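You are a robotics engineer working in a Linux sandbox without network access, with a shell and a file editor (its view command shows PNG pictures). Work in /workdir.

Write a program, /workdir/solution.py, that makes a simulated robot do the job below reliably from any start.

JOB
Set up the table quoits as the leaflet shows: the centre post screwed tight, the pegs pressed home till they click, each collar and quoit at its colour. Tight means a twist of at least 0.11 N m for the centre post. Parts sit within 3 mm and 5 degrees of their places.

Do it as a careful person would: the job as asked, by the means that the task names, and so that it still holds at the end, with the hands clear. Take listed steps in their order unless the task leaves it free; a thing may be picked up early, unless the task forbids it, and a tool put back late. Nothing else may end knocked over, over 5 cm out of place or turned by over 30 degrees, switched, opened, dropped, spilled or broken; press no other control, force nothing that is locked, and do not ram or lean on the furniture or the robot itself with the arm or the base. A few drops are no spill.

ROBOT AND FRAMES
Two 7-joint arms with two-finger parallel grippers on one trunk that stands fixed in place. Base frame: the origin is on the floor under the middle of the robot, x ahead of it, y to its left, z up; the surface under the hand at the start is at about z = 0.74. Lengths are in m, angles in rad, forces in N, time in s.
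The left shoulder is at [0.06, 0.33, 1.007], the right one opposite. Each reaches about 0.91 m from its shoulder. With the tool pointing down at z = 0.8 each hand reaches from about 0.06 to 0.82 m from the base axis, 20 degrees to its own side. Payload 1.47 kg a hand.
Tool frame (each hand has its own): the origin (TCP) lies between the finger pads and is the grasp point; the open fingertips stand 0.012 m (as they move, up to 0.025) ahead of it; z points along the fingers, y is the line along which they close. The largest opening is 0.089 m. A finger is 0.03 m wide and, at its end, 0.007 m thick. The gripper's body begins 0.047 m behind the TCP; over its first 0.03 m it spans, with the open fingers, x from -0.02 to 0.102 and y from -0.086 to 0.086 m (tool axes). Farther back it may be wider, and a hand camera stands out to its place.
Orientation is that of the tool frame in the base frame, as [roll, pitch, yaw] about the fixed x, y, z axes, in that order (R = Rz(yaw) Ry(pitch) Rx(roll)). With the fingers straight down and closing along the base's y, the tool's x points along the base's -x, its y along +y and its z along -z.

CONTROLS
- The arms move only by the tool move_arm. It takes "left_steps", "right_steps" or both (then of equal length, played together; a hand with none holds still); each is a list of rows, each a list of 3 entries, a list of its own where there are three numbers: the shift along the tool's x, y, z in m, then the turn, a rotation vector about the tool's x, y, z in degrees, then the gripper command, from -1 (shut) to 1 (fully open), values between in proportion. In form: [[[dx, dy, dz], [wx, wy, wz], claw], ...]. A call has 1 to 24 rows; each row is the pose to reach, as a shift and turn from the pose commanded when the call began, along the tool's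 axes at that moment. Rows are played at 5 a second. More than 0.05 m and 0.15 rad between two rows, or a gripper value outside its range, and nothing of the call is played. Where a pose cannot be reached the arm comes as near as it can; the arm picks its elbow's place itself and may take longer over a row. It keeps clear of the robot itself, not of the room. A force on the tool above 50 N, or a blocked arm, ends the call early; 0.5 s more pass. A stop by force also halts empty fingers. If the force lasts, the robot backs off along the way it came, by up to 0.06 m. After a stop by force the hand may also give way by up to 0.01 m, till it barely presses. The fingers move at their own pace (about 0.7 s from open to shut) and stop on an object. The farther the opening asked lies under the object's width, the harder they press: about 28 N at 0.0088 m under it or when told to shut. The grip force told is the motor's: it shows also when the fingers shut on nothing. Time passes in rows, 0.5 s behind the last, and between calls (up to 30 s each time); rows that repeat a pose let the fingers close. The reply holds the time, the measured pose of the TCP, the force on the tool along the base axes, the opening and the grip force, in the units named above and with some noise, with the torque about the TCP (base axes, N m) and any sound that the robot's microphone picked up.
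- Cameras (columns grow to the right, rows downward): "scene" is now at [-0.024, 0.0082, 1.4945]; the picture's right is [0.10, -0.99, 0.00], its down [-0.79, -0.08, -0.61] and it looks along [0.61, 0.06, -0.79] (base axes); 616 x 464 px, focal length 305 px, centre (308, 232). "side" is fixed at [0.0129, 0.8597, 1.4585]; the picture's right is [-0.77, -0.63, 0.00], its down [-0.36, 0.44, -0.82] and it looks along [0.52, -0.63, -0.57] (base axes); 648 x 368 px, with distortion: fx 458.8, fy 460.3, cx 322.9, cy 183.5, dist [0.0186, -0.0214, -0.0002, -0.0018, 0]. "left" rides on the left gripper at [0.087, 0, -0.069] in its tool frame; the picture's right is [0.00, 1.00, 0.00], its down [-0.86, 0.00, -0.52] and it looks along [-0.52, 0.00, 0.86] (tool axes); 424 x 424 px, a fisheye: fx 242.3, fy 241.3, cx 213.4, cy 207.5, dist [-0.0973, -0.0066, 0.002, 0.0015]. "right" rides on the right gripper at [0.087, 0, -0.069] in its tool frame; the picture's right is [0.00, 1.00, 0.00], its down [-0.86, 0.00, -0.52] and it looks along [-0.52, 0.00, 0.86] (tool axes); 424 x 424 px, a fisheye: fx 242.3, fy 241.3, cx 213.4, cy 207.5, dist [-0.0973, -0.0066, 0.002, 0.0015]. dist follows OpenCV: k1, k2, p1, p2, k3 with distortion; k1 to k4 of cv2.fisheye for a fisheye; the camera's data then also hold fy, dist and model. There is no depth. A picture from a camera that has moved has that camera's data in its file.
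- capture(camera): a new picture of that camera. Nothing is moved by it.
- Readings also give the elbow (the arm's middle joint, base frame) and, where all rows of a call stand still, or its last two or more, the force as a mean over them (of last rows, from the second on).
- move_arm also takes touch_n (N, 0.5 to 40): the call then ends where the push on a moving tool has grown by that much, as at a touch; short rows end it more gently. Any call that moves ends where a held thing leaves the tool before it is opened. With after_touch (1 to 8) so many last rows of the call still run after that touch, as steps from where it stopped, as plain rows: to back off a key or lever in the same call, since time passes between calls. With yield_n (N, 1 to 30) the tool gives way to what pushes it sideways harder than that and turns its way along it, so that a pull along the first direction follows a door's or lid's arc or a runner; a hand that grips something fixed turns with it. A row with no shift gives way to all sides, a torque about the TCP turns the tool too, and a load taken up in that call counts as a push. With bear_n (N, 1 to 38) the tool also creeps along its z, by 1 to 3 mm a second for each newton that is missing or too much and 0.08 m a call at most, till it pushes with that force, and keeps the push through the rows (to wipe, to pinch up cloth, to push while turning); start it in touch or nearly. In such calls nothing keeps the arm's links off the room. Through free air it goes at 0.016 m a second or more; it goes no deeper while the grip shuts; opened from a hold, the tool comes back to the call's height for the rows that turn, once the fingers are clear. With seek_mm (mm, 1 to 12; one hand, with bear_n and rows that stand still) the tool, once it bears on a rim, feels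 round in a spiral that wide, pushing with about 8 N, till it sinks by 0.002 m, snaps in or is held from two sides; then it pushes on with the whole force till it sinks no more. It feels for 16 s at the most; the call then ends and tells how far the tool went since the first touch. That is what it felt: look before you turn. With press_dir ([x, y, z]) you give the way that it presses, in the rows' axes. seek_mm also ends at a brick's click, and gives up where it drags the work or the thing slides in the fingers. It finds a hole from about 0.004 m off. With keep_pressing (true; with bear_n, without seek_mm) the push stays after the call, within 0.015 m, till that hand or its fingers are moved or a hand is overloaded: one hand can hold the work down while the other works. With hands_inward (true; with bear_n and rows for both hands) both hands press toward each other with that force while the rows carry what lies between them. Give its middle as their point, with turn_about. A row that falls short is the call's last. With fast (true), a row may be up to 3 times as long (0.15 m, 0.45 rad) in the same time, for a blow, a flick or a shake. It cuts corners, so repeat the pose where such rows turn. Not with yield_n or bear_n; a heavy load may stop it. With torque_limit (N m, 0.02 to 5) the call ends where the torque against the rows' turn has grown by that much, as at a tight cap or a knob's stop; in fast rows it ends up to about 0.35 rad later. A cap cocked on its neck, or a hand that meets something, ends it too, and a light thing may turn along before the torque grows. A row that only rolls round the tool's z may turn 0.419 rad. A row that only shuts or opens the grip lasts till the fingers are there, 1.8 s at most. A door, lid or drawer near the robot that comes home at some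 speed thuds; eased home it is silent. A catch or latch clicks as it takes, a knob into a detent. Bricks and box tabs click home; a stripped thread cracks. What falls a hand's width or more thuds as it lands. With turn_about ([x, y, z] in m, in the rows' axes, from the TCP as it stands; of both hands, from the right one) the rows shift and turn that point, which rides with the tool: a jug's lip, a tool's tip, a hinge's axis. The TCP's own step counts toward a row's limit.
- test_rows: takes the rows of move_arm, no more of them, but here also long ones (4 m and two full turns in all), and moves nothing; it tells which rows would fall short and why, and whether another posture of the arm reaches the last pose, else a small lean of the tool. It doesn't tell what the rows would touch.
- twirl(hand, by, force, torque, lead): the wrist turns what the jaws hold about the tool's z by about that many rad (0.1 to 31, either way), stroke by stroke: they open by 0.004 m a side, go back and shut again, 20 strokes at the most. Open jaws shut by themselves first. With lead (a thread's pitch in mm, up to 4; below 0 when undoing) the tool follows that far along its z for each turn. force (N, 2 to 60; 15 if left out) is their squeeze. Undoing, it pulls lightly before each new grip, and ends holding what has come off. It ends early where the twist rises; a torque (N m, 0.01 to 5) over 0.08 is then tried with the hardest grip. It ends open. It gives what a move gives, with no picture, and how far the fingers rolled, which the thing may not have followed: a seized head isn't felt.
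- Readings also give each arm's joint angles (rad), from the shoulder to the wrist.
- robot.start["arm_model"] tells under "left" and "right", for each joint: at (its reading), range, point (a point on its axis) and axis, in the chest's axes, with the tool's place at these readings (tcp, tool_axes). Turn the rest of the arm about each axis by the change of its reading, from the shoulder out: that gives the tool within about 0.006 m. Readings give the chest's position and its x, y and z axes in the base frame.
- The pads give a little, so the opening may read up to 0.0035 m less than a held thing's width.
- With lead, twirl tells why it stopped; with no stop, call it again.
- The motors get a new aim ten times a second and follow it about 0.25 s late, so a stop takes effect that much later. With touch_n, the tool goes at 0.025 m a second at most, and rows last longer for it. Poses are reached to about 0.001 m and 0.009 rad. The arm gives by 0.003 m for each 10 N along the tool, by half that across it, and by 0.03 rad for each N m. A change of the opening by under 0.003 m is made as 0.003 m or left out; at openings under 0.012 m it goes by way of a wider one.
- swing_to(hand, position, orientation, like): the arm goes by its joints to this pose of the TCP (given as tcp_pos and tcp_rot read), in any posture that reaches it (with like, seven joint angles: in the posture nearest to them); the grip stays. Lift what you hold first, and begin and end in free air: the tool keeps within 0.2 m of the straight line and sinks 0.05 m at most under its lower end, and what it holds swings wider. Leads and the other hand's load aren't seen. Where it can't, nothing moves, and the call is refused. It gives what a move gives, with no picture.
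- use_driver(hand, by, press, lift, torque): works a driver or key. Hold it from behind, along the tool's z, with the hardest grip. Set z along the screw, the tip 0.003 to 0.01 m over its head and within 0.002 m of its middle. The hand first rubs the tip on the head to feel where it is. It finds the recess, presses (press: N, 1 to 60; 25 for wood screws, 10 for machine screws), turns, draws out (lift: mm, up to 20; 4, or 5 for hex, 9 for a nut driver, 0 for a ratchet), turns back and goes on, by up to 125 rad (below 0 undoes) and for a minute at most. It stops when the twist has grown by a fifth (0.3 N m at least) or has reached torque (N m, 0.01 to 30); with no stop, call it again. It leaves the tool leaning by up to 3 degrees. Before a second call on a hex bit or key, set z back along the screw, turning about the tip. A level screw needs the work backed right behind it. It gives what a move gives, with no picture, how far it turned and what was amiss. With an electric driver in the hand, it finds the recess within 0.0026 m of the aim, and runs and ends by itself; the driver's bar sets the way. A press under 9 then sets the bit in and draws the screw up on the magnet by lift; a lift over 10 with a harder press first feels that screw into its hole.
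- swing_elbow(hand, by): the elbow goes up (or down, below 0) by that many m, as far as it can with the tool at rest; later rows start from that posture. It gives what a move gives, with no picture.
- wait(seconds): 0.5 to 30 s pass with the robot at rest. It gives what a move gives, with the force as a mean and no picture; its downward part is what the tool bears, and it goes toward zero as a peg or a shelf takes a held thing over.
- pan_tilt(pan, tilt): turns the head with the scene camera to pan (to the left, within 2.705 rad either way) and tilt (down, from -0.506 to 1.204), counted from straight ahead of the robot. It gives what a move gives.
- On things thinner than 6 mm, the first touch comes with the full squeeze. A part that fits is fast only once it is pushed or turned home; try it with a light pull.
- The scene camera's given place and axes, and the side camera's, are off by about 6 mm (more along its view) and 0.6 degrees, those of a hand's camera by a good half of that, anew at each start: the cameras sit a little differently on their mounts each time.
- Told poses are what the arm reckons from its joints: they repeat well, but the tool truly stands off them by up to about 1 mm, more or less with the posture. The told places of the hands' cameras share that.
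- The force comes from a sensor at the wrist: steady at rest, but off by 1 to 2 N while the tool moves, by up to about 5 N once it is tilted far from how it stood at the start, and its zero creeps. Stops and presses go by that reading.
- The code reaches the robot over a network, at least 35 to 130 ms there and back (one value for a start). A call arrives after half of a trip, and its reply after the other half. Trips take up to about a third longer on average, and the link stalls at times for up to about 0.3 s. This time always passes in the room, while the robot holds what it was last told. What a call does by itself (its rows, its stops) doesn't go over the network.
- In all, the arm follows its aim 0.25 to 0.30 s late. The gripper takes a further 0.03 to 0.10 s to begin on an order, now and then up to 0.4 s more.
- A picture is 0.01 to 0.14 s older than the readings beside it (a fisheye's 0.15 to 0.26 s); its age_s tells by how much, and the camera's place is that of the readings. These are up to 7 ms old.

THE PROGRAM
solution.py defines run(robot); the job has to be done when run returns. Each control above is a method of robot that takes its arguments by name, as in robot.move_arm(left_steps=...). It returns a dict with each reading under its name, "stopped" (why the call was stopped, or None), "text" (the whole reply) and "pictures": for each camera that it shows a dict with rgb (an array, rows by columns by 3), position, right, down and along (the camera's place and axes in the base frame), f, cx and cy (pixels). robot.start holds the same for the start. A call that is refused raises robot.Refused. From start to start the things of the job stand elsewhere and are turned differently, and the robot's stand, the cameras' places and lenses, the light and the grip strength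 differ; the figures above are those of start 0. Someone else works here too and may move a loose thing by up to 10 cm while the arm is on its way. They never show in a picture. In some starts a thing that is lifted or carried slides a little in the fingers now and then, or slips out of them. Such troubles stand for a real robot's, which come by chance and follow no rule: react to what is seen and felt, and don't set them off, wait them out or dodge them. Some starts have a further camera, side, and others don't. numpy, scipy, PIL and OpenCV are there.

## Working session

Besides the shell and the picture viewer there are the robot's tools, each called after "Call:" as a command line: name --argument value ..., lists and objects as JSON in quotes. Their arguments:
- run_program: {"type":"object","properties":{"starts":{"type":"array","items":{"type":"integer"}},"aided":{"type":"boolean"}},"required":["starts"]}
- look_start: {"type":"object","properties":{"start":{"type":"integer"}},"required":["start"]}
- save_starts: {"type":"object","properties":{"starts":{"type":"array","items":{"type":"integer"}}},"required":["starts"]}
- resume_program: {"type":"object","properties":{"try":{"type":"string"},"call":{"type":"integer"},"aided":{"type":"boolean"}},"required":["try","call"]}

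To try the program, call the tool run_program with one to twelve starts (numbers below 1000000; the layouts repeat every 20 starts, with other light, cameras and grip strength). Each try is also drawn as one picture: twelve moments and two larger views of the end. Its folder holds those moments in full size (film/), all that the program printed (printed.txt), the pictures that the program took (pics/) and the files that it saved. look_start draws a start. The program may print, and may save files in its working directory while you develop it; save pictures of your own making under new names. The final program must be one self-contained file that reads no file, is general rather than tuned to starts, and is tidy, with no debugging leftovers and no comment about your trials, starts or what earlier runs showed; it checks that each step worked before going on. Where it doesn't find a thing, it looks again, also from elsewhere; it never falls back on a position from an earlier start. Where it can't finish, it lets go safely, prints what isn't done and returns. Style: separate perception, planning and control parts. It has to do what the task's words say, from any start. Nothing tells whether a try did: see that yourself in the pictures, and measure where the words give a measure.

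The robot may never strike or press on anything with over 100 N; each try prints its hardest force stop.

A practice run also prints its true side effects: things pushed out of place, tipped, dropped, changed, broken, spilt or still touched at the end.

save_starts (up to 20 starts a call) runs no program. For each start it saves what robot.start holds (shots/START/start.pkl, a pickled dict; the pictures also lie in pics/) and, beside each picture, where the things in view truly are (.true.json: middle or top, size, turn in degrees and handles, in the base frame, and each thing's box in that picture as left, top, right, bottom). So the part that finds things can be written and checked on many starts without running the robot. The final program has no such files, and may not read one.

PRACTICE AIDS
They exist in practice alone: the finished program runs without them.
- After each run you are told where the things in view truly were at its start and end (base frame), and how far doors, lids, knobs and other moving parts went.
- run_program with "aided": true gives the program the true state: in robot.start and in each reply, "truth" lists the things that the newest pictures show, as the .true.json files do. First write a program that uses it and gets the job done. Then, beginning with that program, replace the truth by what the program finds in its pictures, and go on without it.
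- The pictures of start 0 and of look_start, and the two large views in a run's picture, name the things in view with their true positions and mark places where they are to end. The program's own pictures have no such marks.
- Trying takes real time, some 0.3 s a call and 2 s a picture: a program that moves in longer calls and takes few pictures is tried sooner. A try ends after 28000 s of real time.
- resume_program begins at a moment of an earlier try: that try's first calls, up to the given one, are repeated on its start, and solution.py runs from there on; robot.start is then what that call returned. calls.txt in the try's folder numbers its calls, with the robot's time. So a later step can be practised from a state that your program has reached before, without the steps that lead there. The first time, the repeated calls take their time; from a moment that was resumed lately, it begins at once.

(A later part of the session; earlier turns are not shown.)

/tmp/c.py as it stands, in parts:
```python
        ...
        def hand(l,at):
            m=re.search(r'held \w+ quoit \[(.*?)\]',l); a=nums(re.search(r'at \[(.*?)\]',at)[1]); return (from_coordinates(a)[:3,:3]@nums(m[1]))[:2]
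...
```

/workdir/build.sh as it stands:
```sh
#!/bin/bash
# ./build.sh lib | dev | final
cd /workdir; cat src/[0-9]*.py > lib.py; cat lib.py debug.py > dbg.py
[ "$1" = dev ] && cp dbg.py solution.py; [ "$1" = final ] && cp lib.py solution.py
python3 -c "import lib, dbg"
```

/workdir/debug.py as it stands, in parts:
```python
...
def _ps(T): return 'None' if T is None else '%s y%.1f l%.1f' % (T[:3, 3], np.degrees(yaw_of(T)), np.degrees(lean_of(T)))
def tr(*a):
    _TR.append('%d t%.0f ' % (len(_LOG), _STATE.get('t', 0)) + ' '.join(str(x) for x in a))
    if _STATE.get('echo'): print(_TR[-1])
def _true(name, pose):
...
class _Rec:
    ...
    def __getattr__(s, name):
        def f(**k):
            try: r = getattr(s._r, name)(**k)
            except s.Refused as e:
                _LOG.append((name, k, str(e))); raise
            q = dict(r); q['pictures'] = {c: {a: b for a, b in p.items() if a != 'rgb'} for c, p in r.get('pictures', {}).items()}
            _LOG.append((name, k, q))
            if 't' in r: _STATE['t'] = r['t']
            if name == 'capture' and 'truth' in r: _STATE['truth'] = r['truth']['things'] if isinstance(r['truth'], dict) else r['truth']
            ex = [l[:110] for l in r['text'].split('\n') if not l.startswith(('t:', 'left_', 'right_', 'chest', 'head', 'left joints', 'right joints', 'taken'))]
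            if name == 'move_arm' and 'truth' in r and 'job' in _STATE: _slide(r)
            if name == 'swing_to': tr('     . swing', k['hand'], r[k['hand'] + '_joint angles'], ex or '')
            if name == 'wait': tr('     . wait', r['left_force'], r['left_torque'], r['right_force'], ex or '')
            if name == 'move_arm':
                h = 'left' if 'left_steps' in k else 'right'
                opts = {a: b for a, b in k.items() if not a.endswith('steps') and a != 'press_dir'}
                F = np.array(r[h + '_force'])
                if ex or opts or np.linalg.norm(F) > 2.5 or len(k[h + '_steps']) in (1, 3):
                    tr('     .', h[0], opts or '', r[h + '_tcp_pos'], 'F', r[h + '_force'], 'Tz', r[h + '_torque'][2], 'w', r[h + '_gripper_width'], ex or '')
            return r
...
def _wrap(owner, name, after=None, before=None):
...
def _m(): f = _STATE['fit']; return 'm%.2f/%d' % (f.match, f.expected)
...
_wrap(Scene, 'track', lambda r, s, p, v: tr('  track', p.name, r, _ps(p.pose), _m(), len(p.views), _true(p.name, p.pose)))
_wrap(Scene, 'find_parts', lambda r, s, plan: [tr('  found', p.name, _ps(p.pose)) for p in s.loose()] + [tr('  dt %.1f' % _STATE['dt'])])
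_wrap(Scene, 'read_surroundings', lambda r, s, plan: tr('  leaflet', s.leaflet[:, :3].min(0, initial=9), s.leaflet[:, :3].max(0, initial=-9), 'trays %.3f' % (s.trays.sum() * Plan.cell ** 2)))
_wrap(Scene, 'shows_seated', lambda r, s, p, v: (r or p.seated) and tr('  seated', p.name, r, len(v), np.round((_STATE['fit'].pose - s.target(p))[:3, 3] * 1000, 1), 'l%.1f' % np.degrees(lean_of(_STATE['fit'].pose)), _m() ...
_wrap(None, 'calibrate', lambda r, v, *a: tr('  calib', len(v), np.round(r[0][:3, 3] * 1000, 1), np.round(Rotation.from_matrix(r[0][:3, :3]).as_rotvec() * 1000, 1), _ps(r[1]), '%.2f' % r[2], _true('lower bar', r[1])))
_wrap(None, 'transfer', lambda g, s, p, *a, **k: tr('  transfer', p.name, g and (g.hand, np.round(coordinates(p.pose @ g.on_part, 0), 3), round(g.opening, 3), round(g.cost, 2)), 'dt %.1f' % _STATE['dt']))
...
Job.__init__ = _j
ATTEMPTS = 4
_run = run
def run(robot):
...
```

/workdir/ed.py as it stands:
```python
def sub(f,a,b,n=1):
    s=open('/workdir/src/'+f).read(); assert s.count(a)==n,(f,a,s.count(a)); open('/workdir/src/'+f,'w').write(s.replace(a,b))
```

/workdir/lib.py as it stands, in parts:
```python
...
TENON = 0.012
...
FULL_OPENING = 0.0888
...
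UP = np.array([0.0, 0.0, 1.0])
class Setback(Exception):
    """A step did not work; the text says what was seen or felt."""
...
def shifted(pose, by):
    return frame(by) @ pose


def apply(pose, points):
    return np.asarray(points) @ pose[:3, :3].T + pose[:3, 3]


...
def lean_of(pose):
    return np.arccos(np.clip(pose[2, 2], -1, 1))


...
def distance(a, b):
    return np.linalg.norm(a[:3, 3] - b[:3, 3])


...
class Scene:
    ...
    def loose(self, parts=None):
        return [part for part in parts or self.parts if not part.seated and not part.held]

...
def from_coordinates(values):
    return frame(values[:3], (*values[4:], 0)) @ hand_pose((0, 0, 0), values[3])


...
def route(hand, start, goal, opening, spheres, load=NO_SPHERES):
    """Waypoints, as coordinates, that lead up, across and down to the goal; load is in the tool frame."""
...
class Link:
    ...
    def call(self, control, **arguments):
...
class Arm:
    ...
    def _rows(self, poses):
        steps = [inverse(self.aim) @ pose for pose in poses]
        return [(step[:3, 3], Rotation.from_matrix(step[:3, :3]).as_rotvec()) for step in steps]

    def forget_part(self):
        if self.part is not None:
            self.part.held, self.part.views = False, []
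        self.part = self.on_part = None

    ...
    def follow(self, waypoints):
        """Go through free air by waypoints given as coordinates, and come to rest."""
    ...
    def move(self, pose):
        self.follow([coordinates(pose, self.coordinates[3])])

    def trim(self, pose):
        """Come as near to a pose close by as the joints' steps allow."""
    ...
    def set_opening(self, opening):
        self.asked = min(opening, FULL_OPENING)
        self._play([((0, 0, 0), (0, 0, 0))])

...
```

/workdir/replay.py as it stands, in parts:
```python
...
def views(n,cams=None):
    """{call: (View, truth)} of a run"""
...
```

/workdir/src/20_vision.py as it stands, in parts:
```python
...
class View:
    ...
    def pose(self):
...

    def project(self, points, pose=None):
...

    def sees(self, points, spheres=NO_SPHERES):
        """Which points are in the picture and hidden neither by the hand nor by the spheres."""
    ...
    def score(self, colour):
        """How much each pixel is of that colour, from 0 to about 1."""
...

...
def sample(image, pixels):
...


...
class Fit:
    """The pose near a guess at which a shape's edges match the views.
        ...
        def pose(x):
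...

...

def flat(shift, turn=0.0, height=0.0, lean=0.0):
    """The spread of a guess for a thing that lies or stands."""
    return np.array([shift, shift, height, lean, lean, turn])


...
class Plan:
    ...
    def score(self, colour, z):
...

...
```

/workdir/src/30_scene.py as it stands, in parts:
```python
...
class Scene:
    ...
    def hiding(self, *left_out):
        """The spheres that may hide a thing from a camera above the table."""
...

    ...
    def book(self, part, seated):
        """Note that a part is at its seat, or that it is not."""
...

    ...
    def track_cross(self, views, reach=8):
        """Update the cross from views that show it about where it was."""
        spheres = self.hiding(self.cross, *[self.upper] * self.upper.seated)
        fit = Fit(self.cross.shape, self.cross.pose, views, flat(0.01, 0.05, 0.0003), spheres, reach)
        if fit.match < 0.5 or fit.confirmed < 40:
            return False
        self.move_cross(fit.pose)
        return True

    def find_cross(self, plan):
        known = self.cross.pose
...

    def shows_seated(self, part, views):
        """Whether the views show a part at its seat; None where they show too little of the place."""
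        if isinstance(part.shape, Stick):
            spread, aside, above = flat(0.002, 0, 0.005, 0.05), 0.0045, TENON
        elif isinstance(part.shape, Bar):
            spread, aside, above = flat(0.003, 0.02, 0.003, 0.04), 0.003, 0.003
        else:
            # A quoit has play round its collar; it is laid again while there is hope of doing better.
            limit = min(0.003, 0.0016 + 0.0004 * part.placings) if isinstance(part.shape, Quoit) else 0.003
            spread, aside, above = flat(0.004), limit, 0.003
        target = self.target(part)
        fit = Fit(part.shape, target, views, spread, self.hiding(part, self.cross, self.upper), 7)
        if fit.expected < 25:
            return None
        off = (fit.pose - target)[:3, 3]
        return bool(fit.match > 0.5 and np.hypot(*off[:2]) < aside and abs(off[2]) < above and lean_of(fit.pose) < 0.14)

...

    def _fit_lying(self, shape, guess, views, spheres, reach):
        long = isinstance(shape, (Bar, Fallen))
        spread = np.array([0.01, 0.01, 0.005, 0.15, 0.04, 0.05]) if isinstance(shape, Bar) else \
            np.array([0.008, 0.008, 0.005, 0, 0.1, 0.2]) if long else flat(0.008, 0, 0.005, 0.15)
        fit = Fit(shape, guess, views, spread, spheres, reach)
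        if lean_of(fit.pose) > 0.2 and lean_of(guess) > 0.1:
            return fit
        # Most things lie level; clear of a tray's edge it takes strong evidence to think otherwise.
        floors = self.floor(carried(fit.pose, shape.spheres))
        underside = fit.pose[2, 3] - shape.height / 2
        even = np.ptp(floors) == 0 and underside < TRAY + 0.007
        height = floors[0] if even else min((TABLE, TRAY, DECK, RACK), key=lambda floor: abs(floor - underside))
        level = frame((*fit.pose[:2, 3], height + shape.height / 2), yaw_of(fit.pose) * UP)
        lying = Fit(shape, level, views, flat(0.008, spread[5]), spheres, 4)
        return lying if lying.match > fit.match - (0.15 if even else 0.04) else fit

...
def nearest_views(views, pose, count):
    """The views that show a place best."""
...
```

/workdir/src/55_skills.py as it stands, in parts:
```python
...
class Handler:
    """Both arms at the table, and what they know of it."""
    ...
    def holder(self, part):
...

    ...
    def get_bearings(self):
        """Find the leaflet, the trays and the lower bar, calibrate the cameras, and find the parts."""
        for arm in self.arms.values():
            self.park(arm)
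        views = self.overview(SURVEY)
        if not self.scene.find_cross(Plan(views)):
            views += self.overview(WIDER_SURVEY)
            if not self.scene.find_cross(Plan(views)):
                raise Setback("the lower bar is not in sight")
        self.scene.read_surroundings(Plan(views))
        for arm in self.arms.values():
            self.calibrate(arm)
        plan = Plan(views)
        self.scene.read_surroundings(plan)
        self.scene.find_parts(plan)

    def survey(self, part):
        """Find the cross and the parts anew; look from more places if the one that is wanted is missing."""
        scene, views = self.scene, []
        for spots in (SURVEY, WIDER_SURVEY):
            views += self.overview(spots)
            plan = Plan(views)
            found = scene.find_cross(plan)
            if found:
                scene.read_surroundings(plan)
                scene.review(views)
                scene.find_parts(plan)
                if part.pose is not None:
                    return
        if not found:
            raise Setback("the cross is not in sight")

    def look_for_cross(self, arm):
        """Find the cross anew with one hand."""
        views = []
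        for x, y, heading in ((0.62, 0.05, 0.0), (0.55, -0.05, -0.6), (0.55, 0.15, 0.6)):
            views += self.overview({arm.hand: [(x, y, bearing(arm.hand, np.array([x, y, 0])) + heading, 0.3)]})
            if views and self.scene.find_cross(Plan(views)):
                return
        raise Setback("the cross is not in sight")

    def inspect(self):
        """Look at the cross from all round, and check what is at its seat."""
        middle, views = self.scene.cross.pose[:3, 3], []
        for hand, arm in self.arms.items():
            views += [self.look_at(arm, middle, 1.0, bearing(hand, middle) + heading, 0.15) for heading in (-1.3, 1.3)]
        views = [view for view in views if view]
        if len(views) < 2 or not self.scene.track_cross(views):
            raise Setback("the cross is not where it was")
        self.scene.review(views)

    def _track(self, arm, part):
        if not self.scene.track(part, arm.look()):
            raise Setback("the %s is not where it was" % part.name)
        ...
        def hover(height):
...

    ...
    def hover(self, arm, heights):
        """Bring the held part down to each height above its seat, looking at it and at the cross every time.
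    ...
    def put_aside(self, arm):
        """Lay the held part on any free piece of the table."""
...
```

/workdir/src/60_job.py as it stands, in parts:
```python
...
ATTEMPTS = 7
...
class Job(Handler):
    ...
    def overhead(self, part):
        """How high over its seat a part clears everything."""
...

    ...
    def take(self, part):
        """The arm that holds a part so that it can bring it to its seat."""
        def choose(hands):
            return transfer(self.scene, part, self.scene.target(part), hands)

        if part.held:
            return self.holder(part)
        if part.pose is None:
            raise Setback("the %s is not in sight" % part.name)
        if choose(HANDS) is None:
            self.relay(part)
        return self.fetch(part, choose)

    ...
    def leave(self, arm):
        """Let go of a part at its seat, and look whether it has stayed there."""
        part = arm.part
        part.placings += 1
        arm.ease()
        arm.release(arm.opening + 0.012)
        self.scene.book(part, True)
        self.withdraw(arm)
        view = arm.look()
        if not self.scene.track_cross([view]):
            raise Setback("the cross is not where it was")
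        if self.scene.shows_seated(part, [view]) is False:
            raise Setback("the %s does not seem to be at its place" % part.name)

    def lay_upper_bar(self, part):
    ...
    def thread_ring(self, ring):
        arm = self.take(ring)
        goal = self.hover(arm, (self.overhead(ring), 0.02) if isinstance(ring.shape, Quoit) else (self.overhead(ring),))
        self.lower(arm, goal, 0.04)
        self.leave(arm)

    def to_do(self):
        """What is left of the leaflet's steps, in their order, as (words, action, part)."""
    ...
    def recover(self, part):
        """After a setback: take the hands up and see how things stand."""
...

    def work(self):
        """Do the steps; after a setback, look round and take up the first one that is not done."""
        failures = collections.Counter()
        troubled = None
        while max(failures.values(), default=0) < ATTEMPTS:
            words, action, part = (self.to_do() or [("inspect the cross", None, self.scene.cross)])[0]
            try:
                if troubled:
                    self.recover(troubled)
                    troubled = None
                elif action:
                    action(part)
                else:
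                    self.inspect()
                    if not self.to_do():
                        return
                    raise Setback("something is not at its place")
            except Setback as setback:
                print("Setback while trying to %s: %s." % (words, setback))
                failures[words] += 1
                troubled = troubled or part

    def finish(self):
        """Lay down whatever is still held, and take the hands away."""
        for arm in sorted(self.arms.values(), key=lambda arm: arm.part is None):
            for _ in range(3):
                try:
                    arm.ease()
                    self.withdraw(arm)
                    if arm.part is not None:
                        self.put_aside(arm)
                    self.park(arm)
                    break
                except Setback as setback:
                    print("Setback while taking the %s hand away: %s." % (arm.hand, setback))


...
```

```bash
cd /workdir && python3 - <<'E'
from ed import sub
s=open('src/30_scene.py').read()
a=s.index('    def shows_seated('); b=s.index('    def _fit_lying(')
s=s[:a]+'''    def check_seat(self, part, views, slack=0.0):
        """Book a part as at its seat or not, if the views tell. One that lies just beside it keeps its pose."""
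        ring = isinstance(part.shape, (Collar, Quoit))
        if isinstance(part.shape, Stick):
            spread, aside, above = flat(0.002, 0, 0.005, 0.05), 0.0045, TENON
        elif isinstance(part.shape, Bar):
            spread, aside, above = flat(0.003, 0.02, 0.003, 0.04), 0.003, 0.003
        else:
            # A quoit has play round its collar; it is laid again while there is hope of doing better.
            limit = min(0.003, 0.0017 + 0.0004 * part.placings) if isinstance(part.shape, Quoit) else 0.003
            spread, aside, above = flat(0.004), limit, 0.003
        target, spheres = self.target(part), self.hiding(part, self.cross, self.upper)
        fit = Fit(part.shape, target, views, spread, spheres, 7)
        off = (fit.pose - target)[:3, 3]
        if fit.expected < 25:
            return
        if fit.match > 0.5 or ring and fit.match > 0.3 and colour_share(part.shape, fit.pose, views, spheres) > 0.85:
            self.book(part, bool(np.hypot(*off[:2]) < aside + slack and abs(off[2]) < above + slack and lean_of(fit.pose) < 0.14))
            if isinstance(part.shape, Quoit) and not part.seated:
                part.pose, part.views = fit.pose, views
        elif not ring or colour_share(part.shape, target, views, spheres) < 0.6:
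            self.book(part, False)

    def review(self, views, slack=0.0):
        """Check which parts are at their seats. What has been made fast or built upon stays there."""
        for part in self.parts:
            settled = part.fast or any(other.seated for other in self.parts if other.base is part)
            if not part.held and not settled and (part.base is None or part.base.seated):
                self.check_seat(part, nearest_views(views, self.target(part), 3), slack)

'''+s[b:]
open('src/30_scene.py','w').write(s)
sub('20_vision.py','''def flat(shift''','''def colour_share(ring, pose, views, spheres):
    """How much of the top of a ring at some pose has its colour in the views."""
    colour, _, points = ring.stencil[0]
    points = apply(pose, np.column_stack([points, np.full(len(points), ring.height / 2 - 0.002)]))
    scores = [sample(view.score("grey" if colour == "white" else colour), view.project(points)[None])[0, view.sees(points, spheres)]
              for view in views]
    return sum(score.sum() for score in scores) / max(sum(len(score) for score in scores), 1)


def flat(shift''')
sub('55_skills.py','''        scene, views = self.scene, []
        for spots''','''        scene, views = self.scene, []
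        if not scene.post.seated:
            scene.book(scene.upper, False)
        for spots''')
sub('55_skills.py','scene.review(views)\n                scene.find','scene.review(views, slack=0.0015)\n                scene.find')
sub('55_skills.py','''        """Find the cross anew with one hand."""''','''        """Find the cross anew with one hand; False if it is not in sight."""''')
sub('55_skills.py','''                return
        raise Setback("the cross is not in sight")
''','''                return True
        return False
''')
sub('60_job.py','''        if self.scene.shows_seated(part, [view]) is False:
            raise Setback("the %s does not seem to be at its place" % part.name)
''','''        self.scene.check_seat(part, [view])
        if part.pose is None:
            raise Setback("the %s does not seem to be at its place" % part.name)
''')
sub('60_job.py','''        if part.held:
            return self.holder(part)
''','''        for arm in self.arms.values():
            if arm.part is part:
                return arm
            if arm.part is not None:
                self.put_aside(arm)
''')
sub('60_job.py','''        goal = self.hover(arm, (self.overhead(ring), 0.02) if isinstance(ring.shape, Quoit) else (self.overhead(ring),))
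''','''        goal = self.hover(arm, (self.overhead(ring),))
        if isinstance(ring.shape, Quoit):
            arm.move(shifted(goal, 0.02 * UP))
            arm.trim(shifted(goal, 0.02 * UP))
''')
sub('60_job.py','''        if part.held:
            self.look_for_cross(self.holder(part))
        else:
            self.survey(part)
''','''        if not (part.held and self.look_for_cross(self.holder(part))):
            self.survey(part)
''')
s=open('src/60_job.py').read()
a=s.index('    def work('); b=s.index('    def finish(')
s=s[:a]+'''    def work(self):
        """Do the steps; after a setback, look round and take up the first one that is not done."""
        attempts = collections.Counter()
        troubled = False
        while max(attempts.values(), default=0) < ATTEMPTS:
            words, action, part = (self.to_do() or [("inspect the cross", None, self.scene.cross)])[0]
            try:
                if troubled:
                    self.recover(part)
                    troubled = False
                elif action:
                    action(part)
                    attempts[words] += 1
                else:
                    self.inspect()
                    attempts[words] += 1
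                    if not self.to_do():
                        return
            except Setback as setback:
                print("Setback while trying to %s: %s." % (words, setback))
                attempts[words] += 1
                troubled = True

'''+s[b:]
open('src/60_job.py','w').write(s)

s=open('debug.py').read()
a=s.index("_wrap(Scene, 'shows_seated'"); b=s.index("_wrap(None, 'calibrate'")
s=s[:a]+'''_wrap(Scene, 'check_seat', lambda r, s, p, v, *a: (_STATE['was'] or p.seated) and tr('  seated', p.name, p.seated, len(v), np.round((_STATE['fit'].pose - s.target(p))[:3, 3] * 1000, 1), 'l%.1f' % np.degrees(lean_of(_STATE['fit'].pose)), _m(), _true(p.name, _STATE['fit'].pose)), lambda s, p, *a: _STATE.update(was=p.seated))
'''+s[b:]
s=s.replace("ATTEMPTS = 4\n",'''ATTEMPTS = 5
DROPS = []
_go0 = Handler._go
def _go_drop(self, arm, pose):
    if arm.part is not None and any(k in arm.part.name for k in DROPS) and not hasattr(arm.part, 'dropped') and distance(arm.pose, pose) > 0.12:
        arm.part.dropped = True
        rng = np.random.default_rng(int(abs(arm.pose[0, 3]) * 1e4))
        way = route(arm.hand, arm.coordinates, pose, arm.opening, self.scene.spheres(arm.part), arm.load)
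        arm.follow(way[:2])
        count = int(max(np.linalg.norm((way[2] - way[1])[:3]) / 0.025, np.linalg.norm((way[2] - way[1])[3:]) / 0.125)) + 1
        n = int(rng.integers(0, min(count, 18)))
        poses = [from_coordinates(way[1] + (way[2] - way[1]) * (i + 1) / count) for i in range(min(n + 4, count))]
        rows = arm._rows(poses)
        steps = [[[float(v) for v in a], [float(v) for v in np.degrees(b)], -1.0 if i < n else float((arm.opening + 0.006) * 2 / FULL_OPENING - 1)] for i, (a, b) in enumerate(rows)]
        self.link.call('move_arm', **{arm.hand + '_steps': steps}); arm.aim = arm.pose
        lost = arm.part; arm.forget_part(); lost.pose = None; arm.set_opening(0.0)
        tr('DROPPED', lost.name, poses[min(n + 1, len(poses) - 1)][:3, 3])
        raise Setback('test drop of the ' + lost.name)
    _go0(self, arm, pose)
Handler._go = _go_drop
''')
s=s.replace("_wrap(Scene, 'find_parts', lambda r, s, plan: [tr('  found', p.name, _ps(p.pose))","_wrap(Scene, 'find_parts', lambda r, s, plan: [tr('  found', p.name, _ps(p.pose), _true(p.name, p.pose))")
s=s.replace("if name == 'capture' and 'truth' in r: _STATE['truth'] = r['truth']['things'] if isinstance(r['truth'], dict) else r['truth']","""if name == 'capture' and 'truth' in r:
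                new = r['truth']['things'] if isinstance(r['truth'], dict) else r['truth']
                _STATE['truth'] = new + [t for t in _STATE.get('truth', []) if not any(u['name'] == t['name'] and (t['name'] != 'peg' or np.linalg.norm(np.subtract(u['centre'], t['centre'])) < 0.01) for u in new)][:24]""")
open('debug.py','w').write(s)
E
./build.sh dev; cat > tr.sh <<'E'
#!/bin/bash
# tr.sh RUN(021_36) from to
awk -v a=${2:-0} -v b=${3:-99999} '$1>=a && $1<=b' /workdir/runs/${1/_/_start}/trace.txt | sed 's/np.float64//g; s/array//g' | cut -c1-${W:-170}
E
chmod +x tr.sh; ./tr.sh 021_37 40 75 | grep -v found
```

```text
43 t98   calib 5 [-2.7  1.9 -9.3] [1.7 4.8 8. ] [0.655  0.0999 0.75  ] y0.1 l0.0 0.84 | err [-0.  -0.1 -0. ] y-90.0 T0
43 t98   leaflet [ 0.7828 -0.1683  0.74  ] [0.9378 0.2992 1.02  ] trays 0.143
43 t98   dt 10.0
43 t98   transfer upper bar ('left', ([ 0.499,  0.459,  0.773,  1.304, -0.   ,  0.   ]), 0.048, (1.21)) dt 0.1
43 t98 FETCH upper bar
43 t98   transfer upper bar ('left', ([ 0.499,  0.459,  0.773,  1.304, -0.   ,  0.   ]), 0.048, (1.21)) dt 0.1
45 t116      . swing right [-0.56, -0.391, -0.017, 2.33, -0.009, 1.204, -0.578] 
47 t120   track upper bar True [0.5101 0.4984 0.758 ] y74.7 l0.0 m0.90/594 3 | err [-0.9  0.4  0. ] y74.0 T0
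47 t120   transfer upper bar ('left', ([ 0.499,  0.459,  0.773,  1.304, -0.   ,  0.   ]), 0.048, (1.21)) dt 0.0
48 t122      . l  [0.4988, 0.4579, 0.88] F [-0.1, -0.4, 0.4] Tz 0.01 w 0.0476 
50 t123   track upper bar True [0.5103 0.4984 0.758 ] y74.7 l0.0 m0.95/515 3 | err [-0.7  0.4  0. ] y74.0 T0
52 t127      . l {'touch_n': 4} [0.4995, 0.4583, 0.7725] F [-0.2, -0.4, 0.7] Tz 0.0 w 0.0476 
53 t128      . l  [0.4997, 0.4583, 0.7726] F [-0.2, -0.4, 0.2] Tz 0.0 w 0.036 
54 t130   INHAND upper bar [-0.   0.1 -0.1 -0.1] F [-0.4, -0.2, -1.0]
55 t130   held upper bar [ 0.3 -0.2 -0.2] r0.0 m0.91/116 | [ 0.3 -0.2 -0.2] r0.0 m0.91/116 true [-0.   0.1 -0.1 -0.1] at [0.5  0.46 0.79 1.31 0.   0.  ]
56 t132      . l  [0.5021, 0.4493, 0.8827] F [-0.2, 0.3, 0.1] Tz 0.01 w 0.0 ['heard: thud', 'stopped in row 6 (left hand): the held thing left the tool; the commanded pos
56 t132 SETBACK the upper bar left the fingers
57 t133      . l  [0.5023, 0.4495, 0.8822] F [-0.4, -0.1, 0.0] Tz 0.01 w 0.012 
59 t138 SURVEY upper bar
74 t167   cross True [0.6557 0.101  0.75  ] y0.3 l0.0 m0.75/212 | err [ 0.7  1.  -0. ] y-90.0 T0
74 t167   leaflet [ 0.796  -0.0903  0.74  ] [0.9509 0.3772 1.02  ] trays 0.143
74 t167   dt 8.5
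74 t167   transfer upper bar ('left', ([ 0.502,  0.457,  0.773,  1.312, -0.   ,  0.   ]), 0.048, (1.2)) dt 0.0
74 t167 FETCH upper bar
74 t167   transfer upper bar ('left', ([ 0.502,  0.457,  0.773,  1.312, -0.   ,  0.   ]), 0.048, (1.2)) dt 0.0
```

```bash
cd /workdir && python3 - <<'E'
s=open('src/60_job.py').read()
a=s.index('    def work('); b=s.index('    def finish(')
s=s[:a]+'''    def next_step(self):
        return (self.to_do() or [("inspect the set", None, self.scene.cross)])[0]

    def work(self):
        """Do the steps; after a setback, look round and take up the first one that is not done."""
        attempts, troubled = collections.Counter(), False
        while True:
            words, action, part = self.next_step()
            attempts[words] += 1
            if attempts[words] > ATTEMPTS:
                raise Setback("%d attempts to %s have failed" % (ATTEMPTS, words))
            try:
                if troubled:
                    self.recover(part)
                    troubled = False
                    words, action, part = self.next_step()
                if action:
                    action(part)
                elif self.inspect():
                    return
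            except Setback as setback:
                print("Setback while trying to %s: %s." % (words, setback))
                troubled = True

'''+s[b:]
open('src/60_job.py','w').write(s)
from ed import sub
sub('55_skills.py','"""Look at the cross from all round, and check what is at its seat."""','"""Look at the cross from all round; True if every part is at its seat."""')
sub('55_skills.py','''        self.scene.review(views)

''','''        self.scene.review(views)
        return not self.scene.loose()

''')
E
sed -i 's/^DROPS = .*/DROPS = ["peg", "post"]/; s/^ATTEMPTS = 5/ATTEMPTS = 4/' debug.py; ./build.sh dev
```

```text
(no output)
```

Call:
run_program --starts '[44,45,46,47]' --aided true

```text
start 44: the program ran to its end; ended at 363 s after 153 calls; force stops 0; side effects: none; picture: runs/022_start44/film.png
truly, at the start (base frame, m): lower cross bar middle [0.605, 0.05, 0.757], turned -90.0 degrees; upper cross bar middle [0.437, 0.391, 0.756], turned -105.0 degrees; red collar middle [0.577, 0.307, 0.754], turned -97.0 degrees; red quoit middle [0.587, -0.358, 0.753], turned -46.0 degrees; blue collar middle [0.636, 0.573, 0.746], turned 79.0 degrees; blue quoit middle [0.515, -0.18, 0.753], turned -89.0 degrees; yellow collar middle [0.571, 0.254, 0.754], turned -97.0 degrees; yellow quoit middle [0.606, -0.264, 0.753], turned -89.0 degrees; green collar middle [0.583, 0.361, 0.754], turned -97.0 degrees; green quoit middle [0.43, -0.205, 0.751], turned 40.0 degrees; white collar middle [0.59, 0.415, 0.754], turned -97.0 degrees; white quoit middle [0.605, -0.179, 0.753], turned -89.0 degrees; centre post middle [0.655, 0.247, 0.79], turned -97.0 degrees; peg middle [0.68, 0.45, 0.788], turned -97.0 degrees; peg middle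 [0.674, 0.401, 0.788], turned -97.0 degrees; peg middle [0.668, 0.351, 0.788], turned -97.0 degrees
truly, at the end (base frame, m): lower cross bar middle [0.606, 0.05, 0.757], turned -90.0 degrees; upper cross bar middle [0.606, 0.05, 0.75], turned 0.0 degrees; red collar middle [0.577, 0.307, 0.754], turned -97.0 degrees; red quoit middle [0.587, -0.358, 0.753], turned -46.0 degrees; blue collar middle [0.636, 0.573, 0.746], turned 79.0 degrees; blue quoit middle [0.515, -0.18, 0.753], turned -89.0 degrees; yellow collar middle [0.571, 0.254, 0.754], turned -97.0 degrees; yellow quoit middle [0.606, -0.264, 0.753], turned -89.0 degrees; green collar middle [0.583, 0.361, 0.754], turned -97.0 degrees; green quoit middle [0.43, -0.205, 0.751], turned 40.0 degrees; white collar middle [0.59, 0.415, 0.754], turned -97.0 degrees; white quoit middle [0.605, -0.179, 0.753], turned -89.0 degrees; centre post middle [0.674, 0.148, 0.749], turned 87.0 degrees; peg middle [0.68, 0.45, 0.788], turned -97.0 degrees; peg middle [0.674, 0.401, 0.788], turned -97.0 degrees; peg middle [0.668, 0.351, 0.788], turned -97.0 degrees
Setback while trying to stand the centre post on the cross: test drop of the centre post.
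Setback while trying to stand the centre post on the cross: the fingers shut to 0.0000 m on the centre post.
Setback while trying to stand the centre post on the cross: the centre post is not where it was.
Setback while trying to stand the centre post on the cross: the centre post is not where it was.
Stopped: 4 attempts to stand the centre post on the cross have failed.
Not done: stand the centre post on the cross; screw the centre post tight; put in the peg for blue; press home the peg for blue; put in the peg for green; press home the peg for green; put in the peg for yellow; press home the peg for yellow; put in the peg for red; press home the peg for red; put on the blue collar; put on the green collar; put on the yellow collar; put on the red collar; put on the white collar; put on the blue quoit; put on the green quoit; put on the yellow quoit; put on the red quoit; put on the white quoit.
calls 153 t 362.6 cpu 50

start 45: the program ran to its end; ended at 854 s after 393 calls; force stops 0; side effects: none; picture: runs/022_start45/film.png
truly, at the start (base frame, m): lower cross bar middle [0.655, 0.1, 0.757], turned -90.0 degrees; upper cross bar middle [0.471, 0.402, 0.756], turned -93.0 degrees; red collar middle [0.651, 0.36, 0.754], turned -126.0 degrees; red quoit middle [0.671, -0.301, 0.753], turned -8.0 degrees; blue collar middle [0.591, 0.542, 0.754], turned -73.0 degrees; blue quoit middle [0.53, -0.138, 0.753], turned 105.0 degrees; yellow collar middle [0.637, 0.286, 0.754], turned 86.0 degrees; yellow quoit middle [0.649, -0.217, 0.753], turned -92.0 degrees; green collar middle [0.614, 0.415, 0.754], turned -90.0 degrees; green quoit middle [0.5, -0.248, 0.753], turned -40.0 degrees; white collar middle [0.614, 0.469, 0.754],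 turned -90.0 degrees; white quoit middle [0.677, -0.131, 0.753], turned 117.0 degrees; centre post middle [0.698, 0.31, 0.79], turned -90.0 degrees; peg middle [0.699, 0.515, 0.788], turned -90.0 degrees; peg middle [0.699, 0.465, 0.788], turned -90.0 degrees; peg middle [0.699, 0.415, 0.788], turned -90.0 degrees
truly, at the end (base frame, m): lower cross bar middle [0.656, 0.098, 0.757], turned -91.0 degrees; upper cross bar middle [0.655, 0.098, 0.75], turned -1.0 degrees; red collar middle [0.651, 0.36, 0.754], turned -126.0 degrees; red quoit middle [0.671, -0.301, 0.753], turned -8.0 degrees; blue collar middle [0.591, 0.542, 0.754], turned -73.0 degrees; blue quoit middle [0.53, -0.138, 0.753], turned 105.0 degrees; yellow collar middle [0.637, 0.286, 0.754], turned 86.0 degrees; yellow quoit middle [0.649, -0.217, 0.753], turned -92.0 degrees; green collar middle [0.613, 0.414, 0.754], turned -91.0 degrees; green quoit middle [0.5, -0.248, 0.753], turned -40.0 degrees; white collar middle [0.614, 0.469, 0.754], turned -91.0 degrees; white quoit middle [0.677, -0.131, 0.753], turned 117.0 degrees; centre post middle [0.656, 0.098, 0.802], turned 43.0 degrees; peg middle [0.632, 0.45, 0.755], turned 110.0 degrees; peg middle [0.746, 0.095, 0.785], turned -110.0 degrees; peg middle [0.654, 0.008, 0.785], turned -171.0 degrees
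Setback while trying to stand the centre post on the cross: test drop of the centre post.
Setback while trying to put in the peg for blue: test drop of the peg for blue.
Setback while trying to put in the peg for green: test drop of the peg for green.
Setback while trying to put in the peg for yellow: test drop of the peg for yellow.
Setback while trying to put in the peg for yellow: no hand can take the peg for yellow.
Setback while trying to put in the peg for yellow: no hand can take the peg for yellow.
Setback while trying to put in the peg for yellow: no hand can take the peg for yellow.
Stopped: 4 attempts to put in the peg for yellow have failed.
Not done: put in the peg for yellow; press home the peg for yellow; put in the peg for red; press home the peg for red; put on the blue collar; put on the green collar; put on the yellow collar; put on the red collar; put on the white collar; put on the blue quoit; put on the green quoit; put on the yellow quoit; put on the red quoit; put on the white quoit.
calls 393 t 854.2 cpu 122

start 46: the program ran to its end; ended at 1042 s after 512 calls; force stops 0; side effects: none; picture: runs/022_start46/film.png
truly, at the start (base frame, m): lower cross bar middle [0.605, 0.1, 0.757], turned -90.0 degrees; upper cross bar middle [0.475, 0.415, 0.758], turned -90.0 degrees; red collar middle [0.56, 0.361, 0.754], turned -90.0 degrees; red quoit middle [0.64, -0.392, 0.745], turned 91.0 degrees; blue collar middle [0.506, 0.595, 0.746], turned 39.0 degrees; blue quoit middle [0.495, -0.104, 0.753], turned 24.0 degrees; yellow collar middle [0.604, 0.307, 0.754], turned 150.0 degrees; yellow quoit middle [0.603, -0.231, 0.753], turned 3.0 degrees; green collar middle [0.56, 0.415, 0.754], turned -90.0 degrees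; green quoit middle [0.404, -0.208, 0.75], turned -126.0 degrees; white collar middle [0.56, 0.469, 0.754], turned -90.0 degrees; white quoit middle [0.589, -0.102, 0.753], turned 37.0 degrees; centre post middle [0.645, 0.31, 0.79], turned -90.0 degrees; peg middle [0.645, 0.515, 0.788], turned -90.0 degrees; peg middle [0.645, 0.465, 0.788], turned -90.0 degrees; peg middle [0.645, 0.415, 0.788], turned -90.0 degrees
truly, at the end (base frame, m): lower cross bar middle [0.603, 0.098, 0.757], turned -91.0 degrees; upper cross bar middle [0.603, 0.099, 0.75], turned -1.0 degrees; red collar middle [0.56, 0.361, 0.754], turned -90.0 degrees; red quoit middle [0.64, -0.392, 0.745], turned 91.0 degrees; blue collar middle [0.506, 0.595, 0.746], turned 39.0 degrees; blue quoit middle [0.495, -0.104, 0.753], turned 24.0 degrees; yellow collar middle [0.604, 0.307, 0.754], turned 150.0 degrees; yellow quoit middle [0.603, -0.231, 0.753], turned 3.0 degrees; green collar middle [0.56, 0.415, 0.754], turned -90.0 degrees; green quoit middle [0.404, -0.208, 0.75], turned -126.0 degrees; white collar middle [0.56, 0.469, 0.754], turned -90.0 degrees; white quoit middle [0.589, -0.102, 0.753], turned 37.0 degrees; centre post middle [0.603, 0.098, 0.802], turned 48.0 degrees; peg middle [0.694, 0.098, 0.785], turned -141.0 degrees; peg middle [0.513, 0.1, 0.785], turned -8.0 degrees; peg middle [0.602, 0.008, 0.785], turned -171.0 degrees
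Setback while trying to stand the centre post on the cross: test drop of the centre post.
Setback while trying to stand the centre post on the cross: the fingers shut to 0.0000 m on the centre post.
Setback while trying to put in the peg for blue: test drop of the peg for blue.
Setback while trying to put in the peg for blue: the fingers shut to 0.0176 m on the peg for blue.
Setback while trying to put in the peg for green: test drop of the peg for green.
Setback while trying to put in the peg for yellow: the peg for yellow left the fingers.
Setback while trying to put in the peg for red: the peg for red is not where it was.
Setback while trying to put in the peg for red: the fingers shut to 0.0000 m on the peg for red.
Setback while trying to put in the peg for red: the fingers shut to 0.0000 m on the peg for red.
Setback while trying to put in the peg for red: the fingers shut to 0.0000 m on the peg for red.
Stopped: 4 attempts to put in the peg for red have failed.
Not done: put in the peg for red; press home the peg for red; put on the blue collar; put on the green collar; put on the yellow collar; put on the red collar; put on the white collar; put on the blue quoit; put on the green quoit; put on the yellow quoit; put on the red quoit; put on the white quoit.
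calls 512 t 1041.8 cpu 124

start 47: the program ran to its end; ended at 801 s after 382 calls; force stops 0; side effects: none; picture: runs/022_start47/film.png
truly, at the start (base frame, m): lower cross bar middle [0.605, 0.05, 0.757], turned -90.0 degrees; upper cross bar middle [0.438, 0.38, 0.758], turned -97.0 degrees; red collar middle [0.601, 0.312, 0.754], turned -20.0 degrees; red quoit middle [0.594, -0.389, 0.753], turned -160.0 degrees; blue collar middle [0.623, 0.572, 0.746], turned -174.0 degrees; blue quoit middle [0.487, -0.272, 0.753], turned 77.0 degrees; yellow collar middle [0.603, 0.247, 0.754], turned 158.0 degrees; yellow quoit middle [0.581, -0.294, 0.753], turned -93.0 degrees; green collar middle [0.573, 0.371, 0.754], turned 156.0 degrees; green quoit middle [0.456, -0.359, 0.753], turned 95.0 degrees; white collar middle [0.56, 0.419, 0.754], turned -90.0 degrees; white quoit middle [0.619, -0.216, 0.753], turned -30.0 degrees; centre post middle [0.645, 0.26, 0.79], turned -90.0 degrees; peg middle [0.645, 0.465, 0.788], turned -90.0 degrees; peg middle [0.645, 0.415, 0.788], turned -90.0 degrees; peg middle [0.645, 0.365, 0.788], turned -90.0 degrees
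truly, at the end (base frame, m): lower cross bar middle [0.606, 0.053, 0.757], turned -89.0 degrees; upper cross bar middle [0.606, 0.052, 0.75], turned 1.0 degrees; red collar middle [0.601, 0.312, 0.754], turned -20.0 degrees; red quoit middle [0.594, -0.389, 0.753], turned -160.0 degrees; blue collar middle [0.623, 0.572, 0.746], turned -174.0 degrees; blue quoit middle [0.487, -0.272, 0.753], turned 77.0 degrees; yellow collar middle [0.575, 0.233, 0.754], turned 145.0 degrees; yellow quoit middle [0.581, -0.294, 0.753], turned -93.0 degrees; green collar middle [0.573, 0.371, 0.754], turned 156.0 degrees; green quoit middle [0.456, -0.359, 0.753], turned 95.0 degrees; white collar middle [0.56, 0.419, 0.754], turned -90.0 degrees; white quoit middle [0.619, -0.216, 0.753], turned -30.0 degrees; centre post middle [0.606, 0.053, 0.802], turned -109.0 degrees; peg middle [0.607, -0.037, 0.785], turned -129.0 degrees; peg middle [0.645, 0.415, 0.788], turned -90.0 degrees; peg middle [0.645, 0.365, 0.788], turned -90.0 degrees
Setback while trying to stand the centre post on the cross: test drop of the centre post.
Setback while trying to put in the peg for blue: test drop of the peg for blue.
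Setback while trying to put in the peg for green: test drop of the peg for green.
Setback while trying to put in the peg for green: the fingers shut to 0.0000 m on the peg for green.
Setback while trying to put in the peg for green: the fingers shut to 0.0000 m on the peg for green.
Setback while trying to put in the peg for green: the fingers shut to 0.0000 m on the peg for green.
Stopped: 4 attempts to put in the peg for green have failed.
Not done: put in the peg for green; press home the peg for green; put in the peg for yellow; press home the peg for yellow; put in the peg for red; press home the peg for red; put on the blue collar; put on the green collar; put on the yellow collar; put on the red collar; put on the white collar; put on the blue quoit; put on the green quoit; put on the yellow quoit; put on the red quoit; put on the white quoit.
calls 382 t 800.8 cpu 104
```

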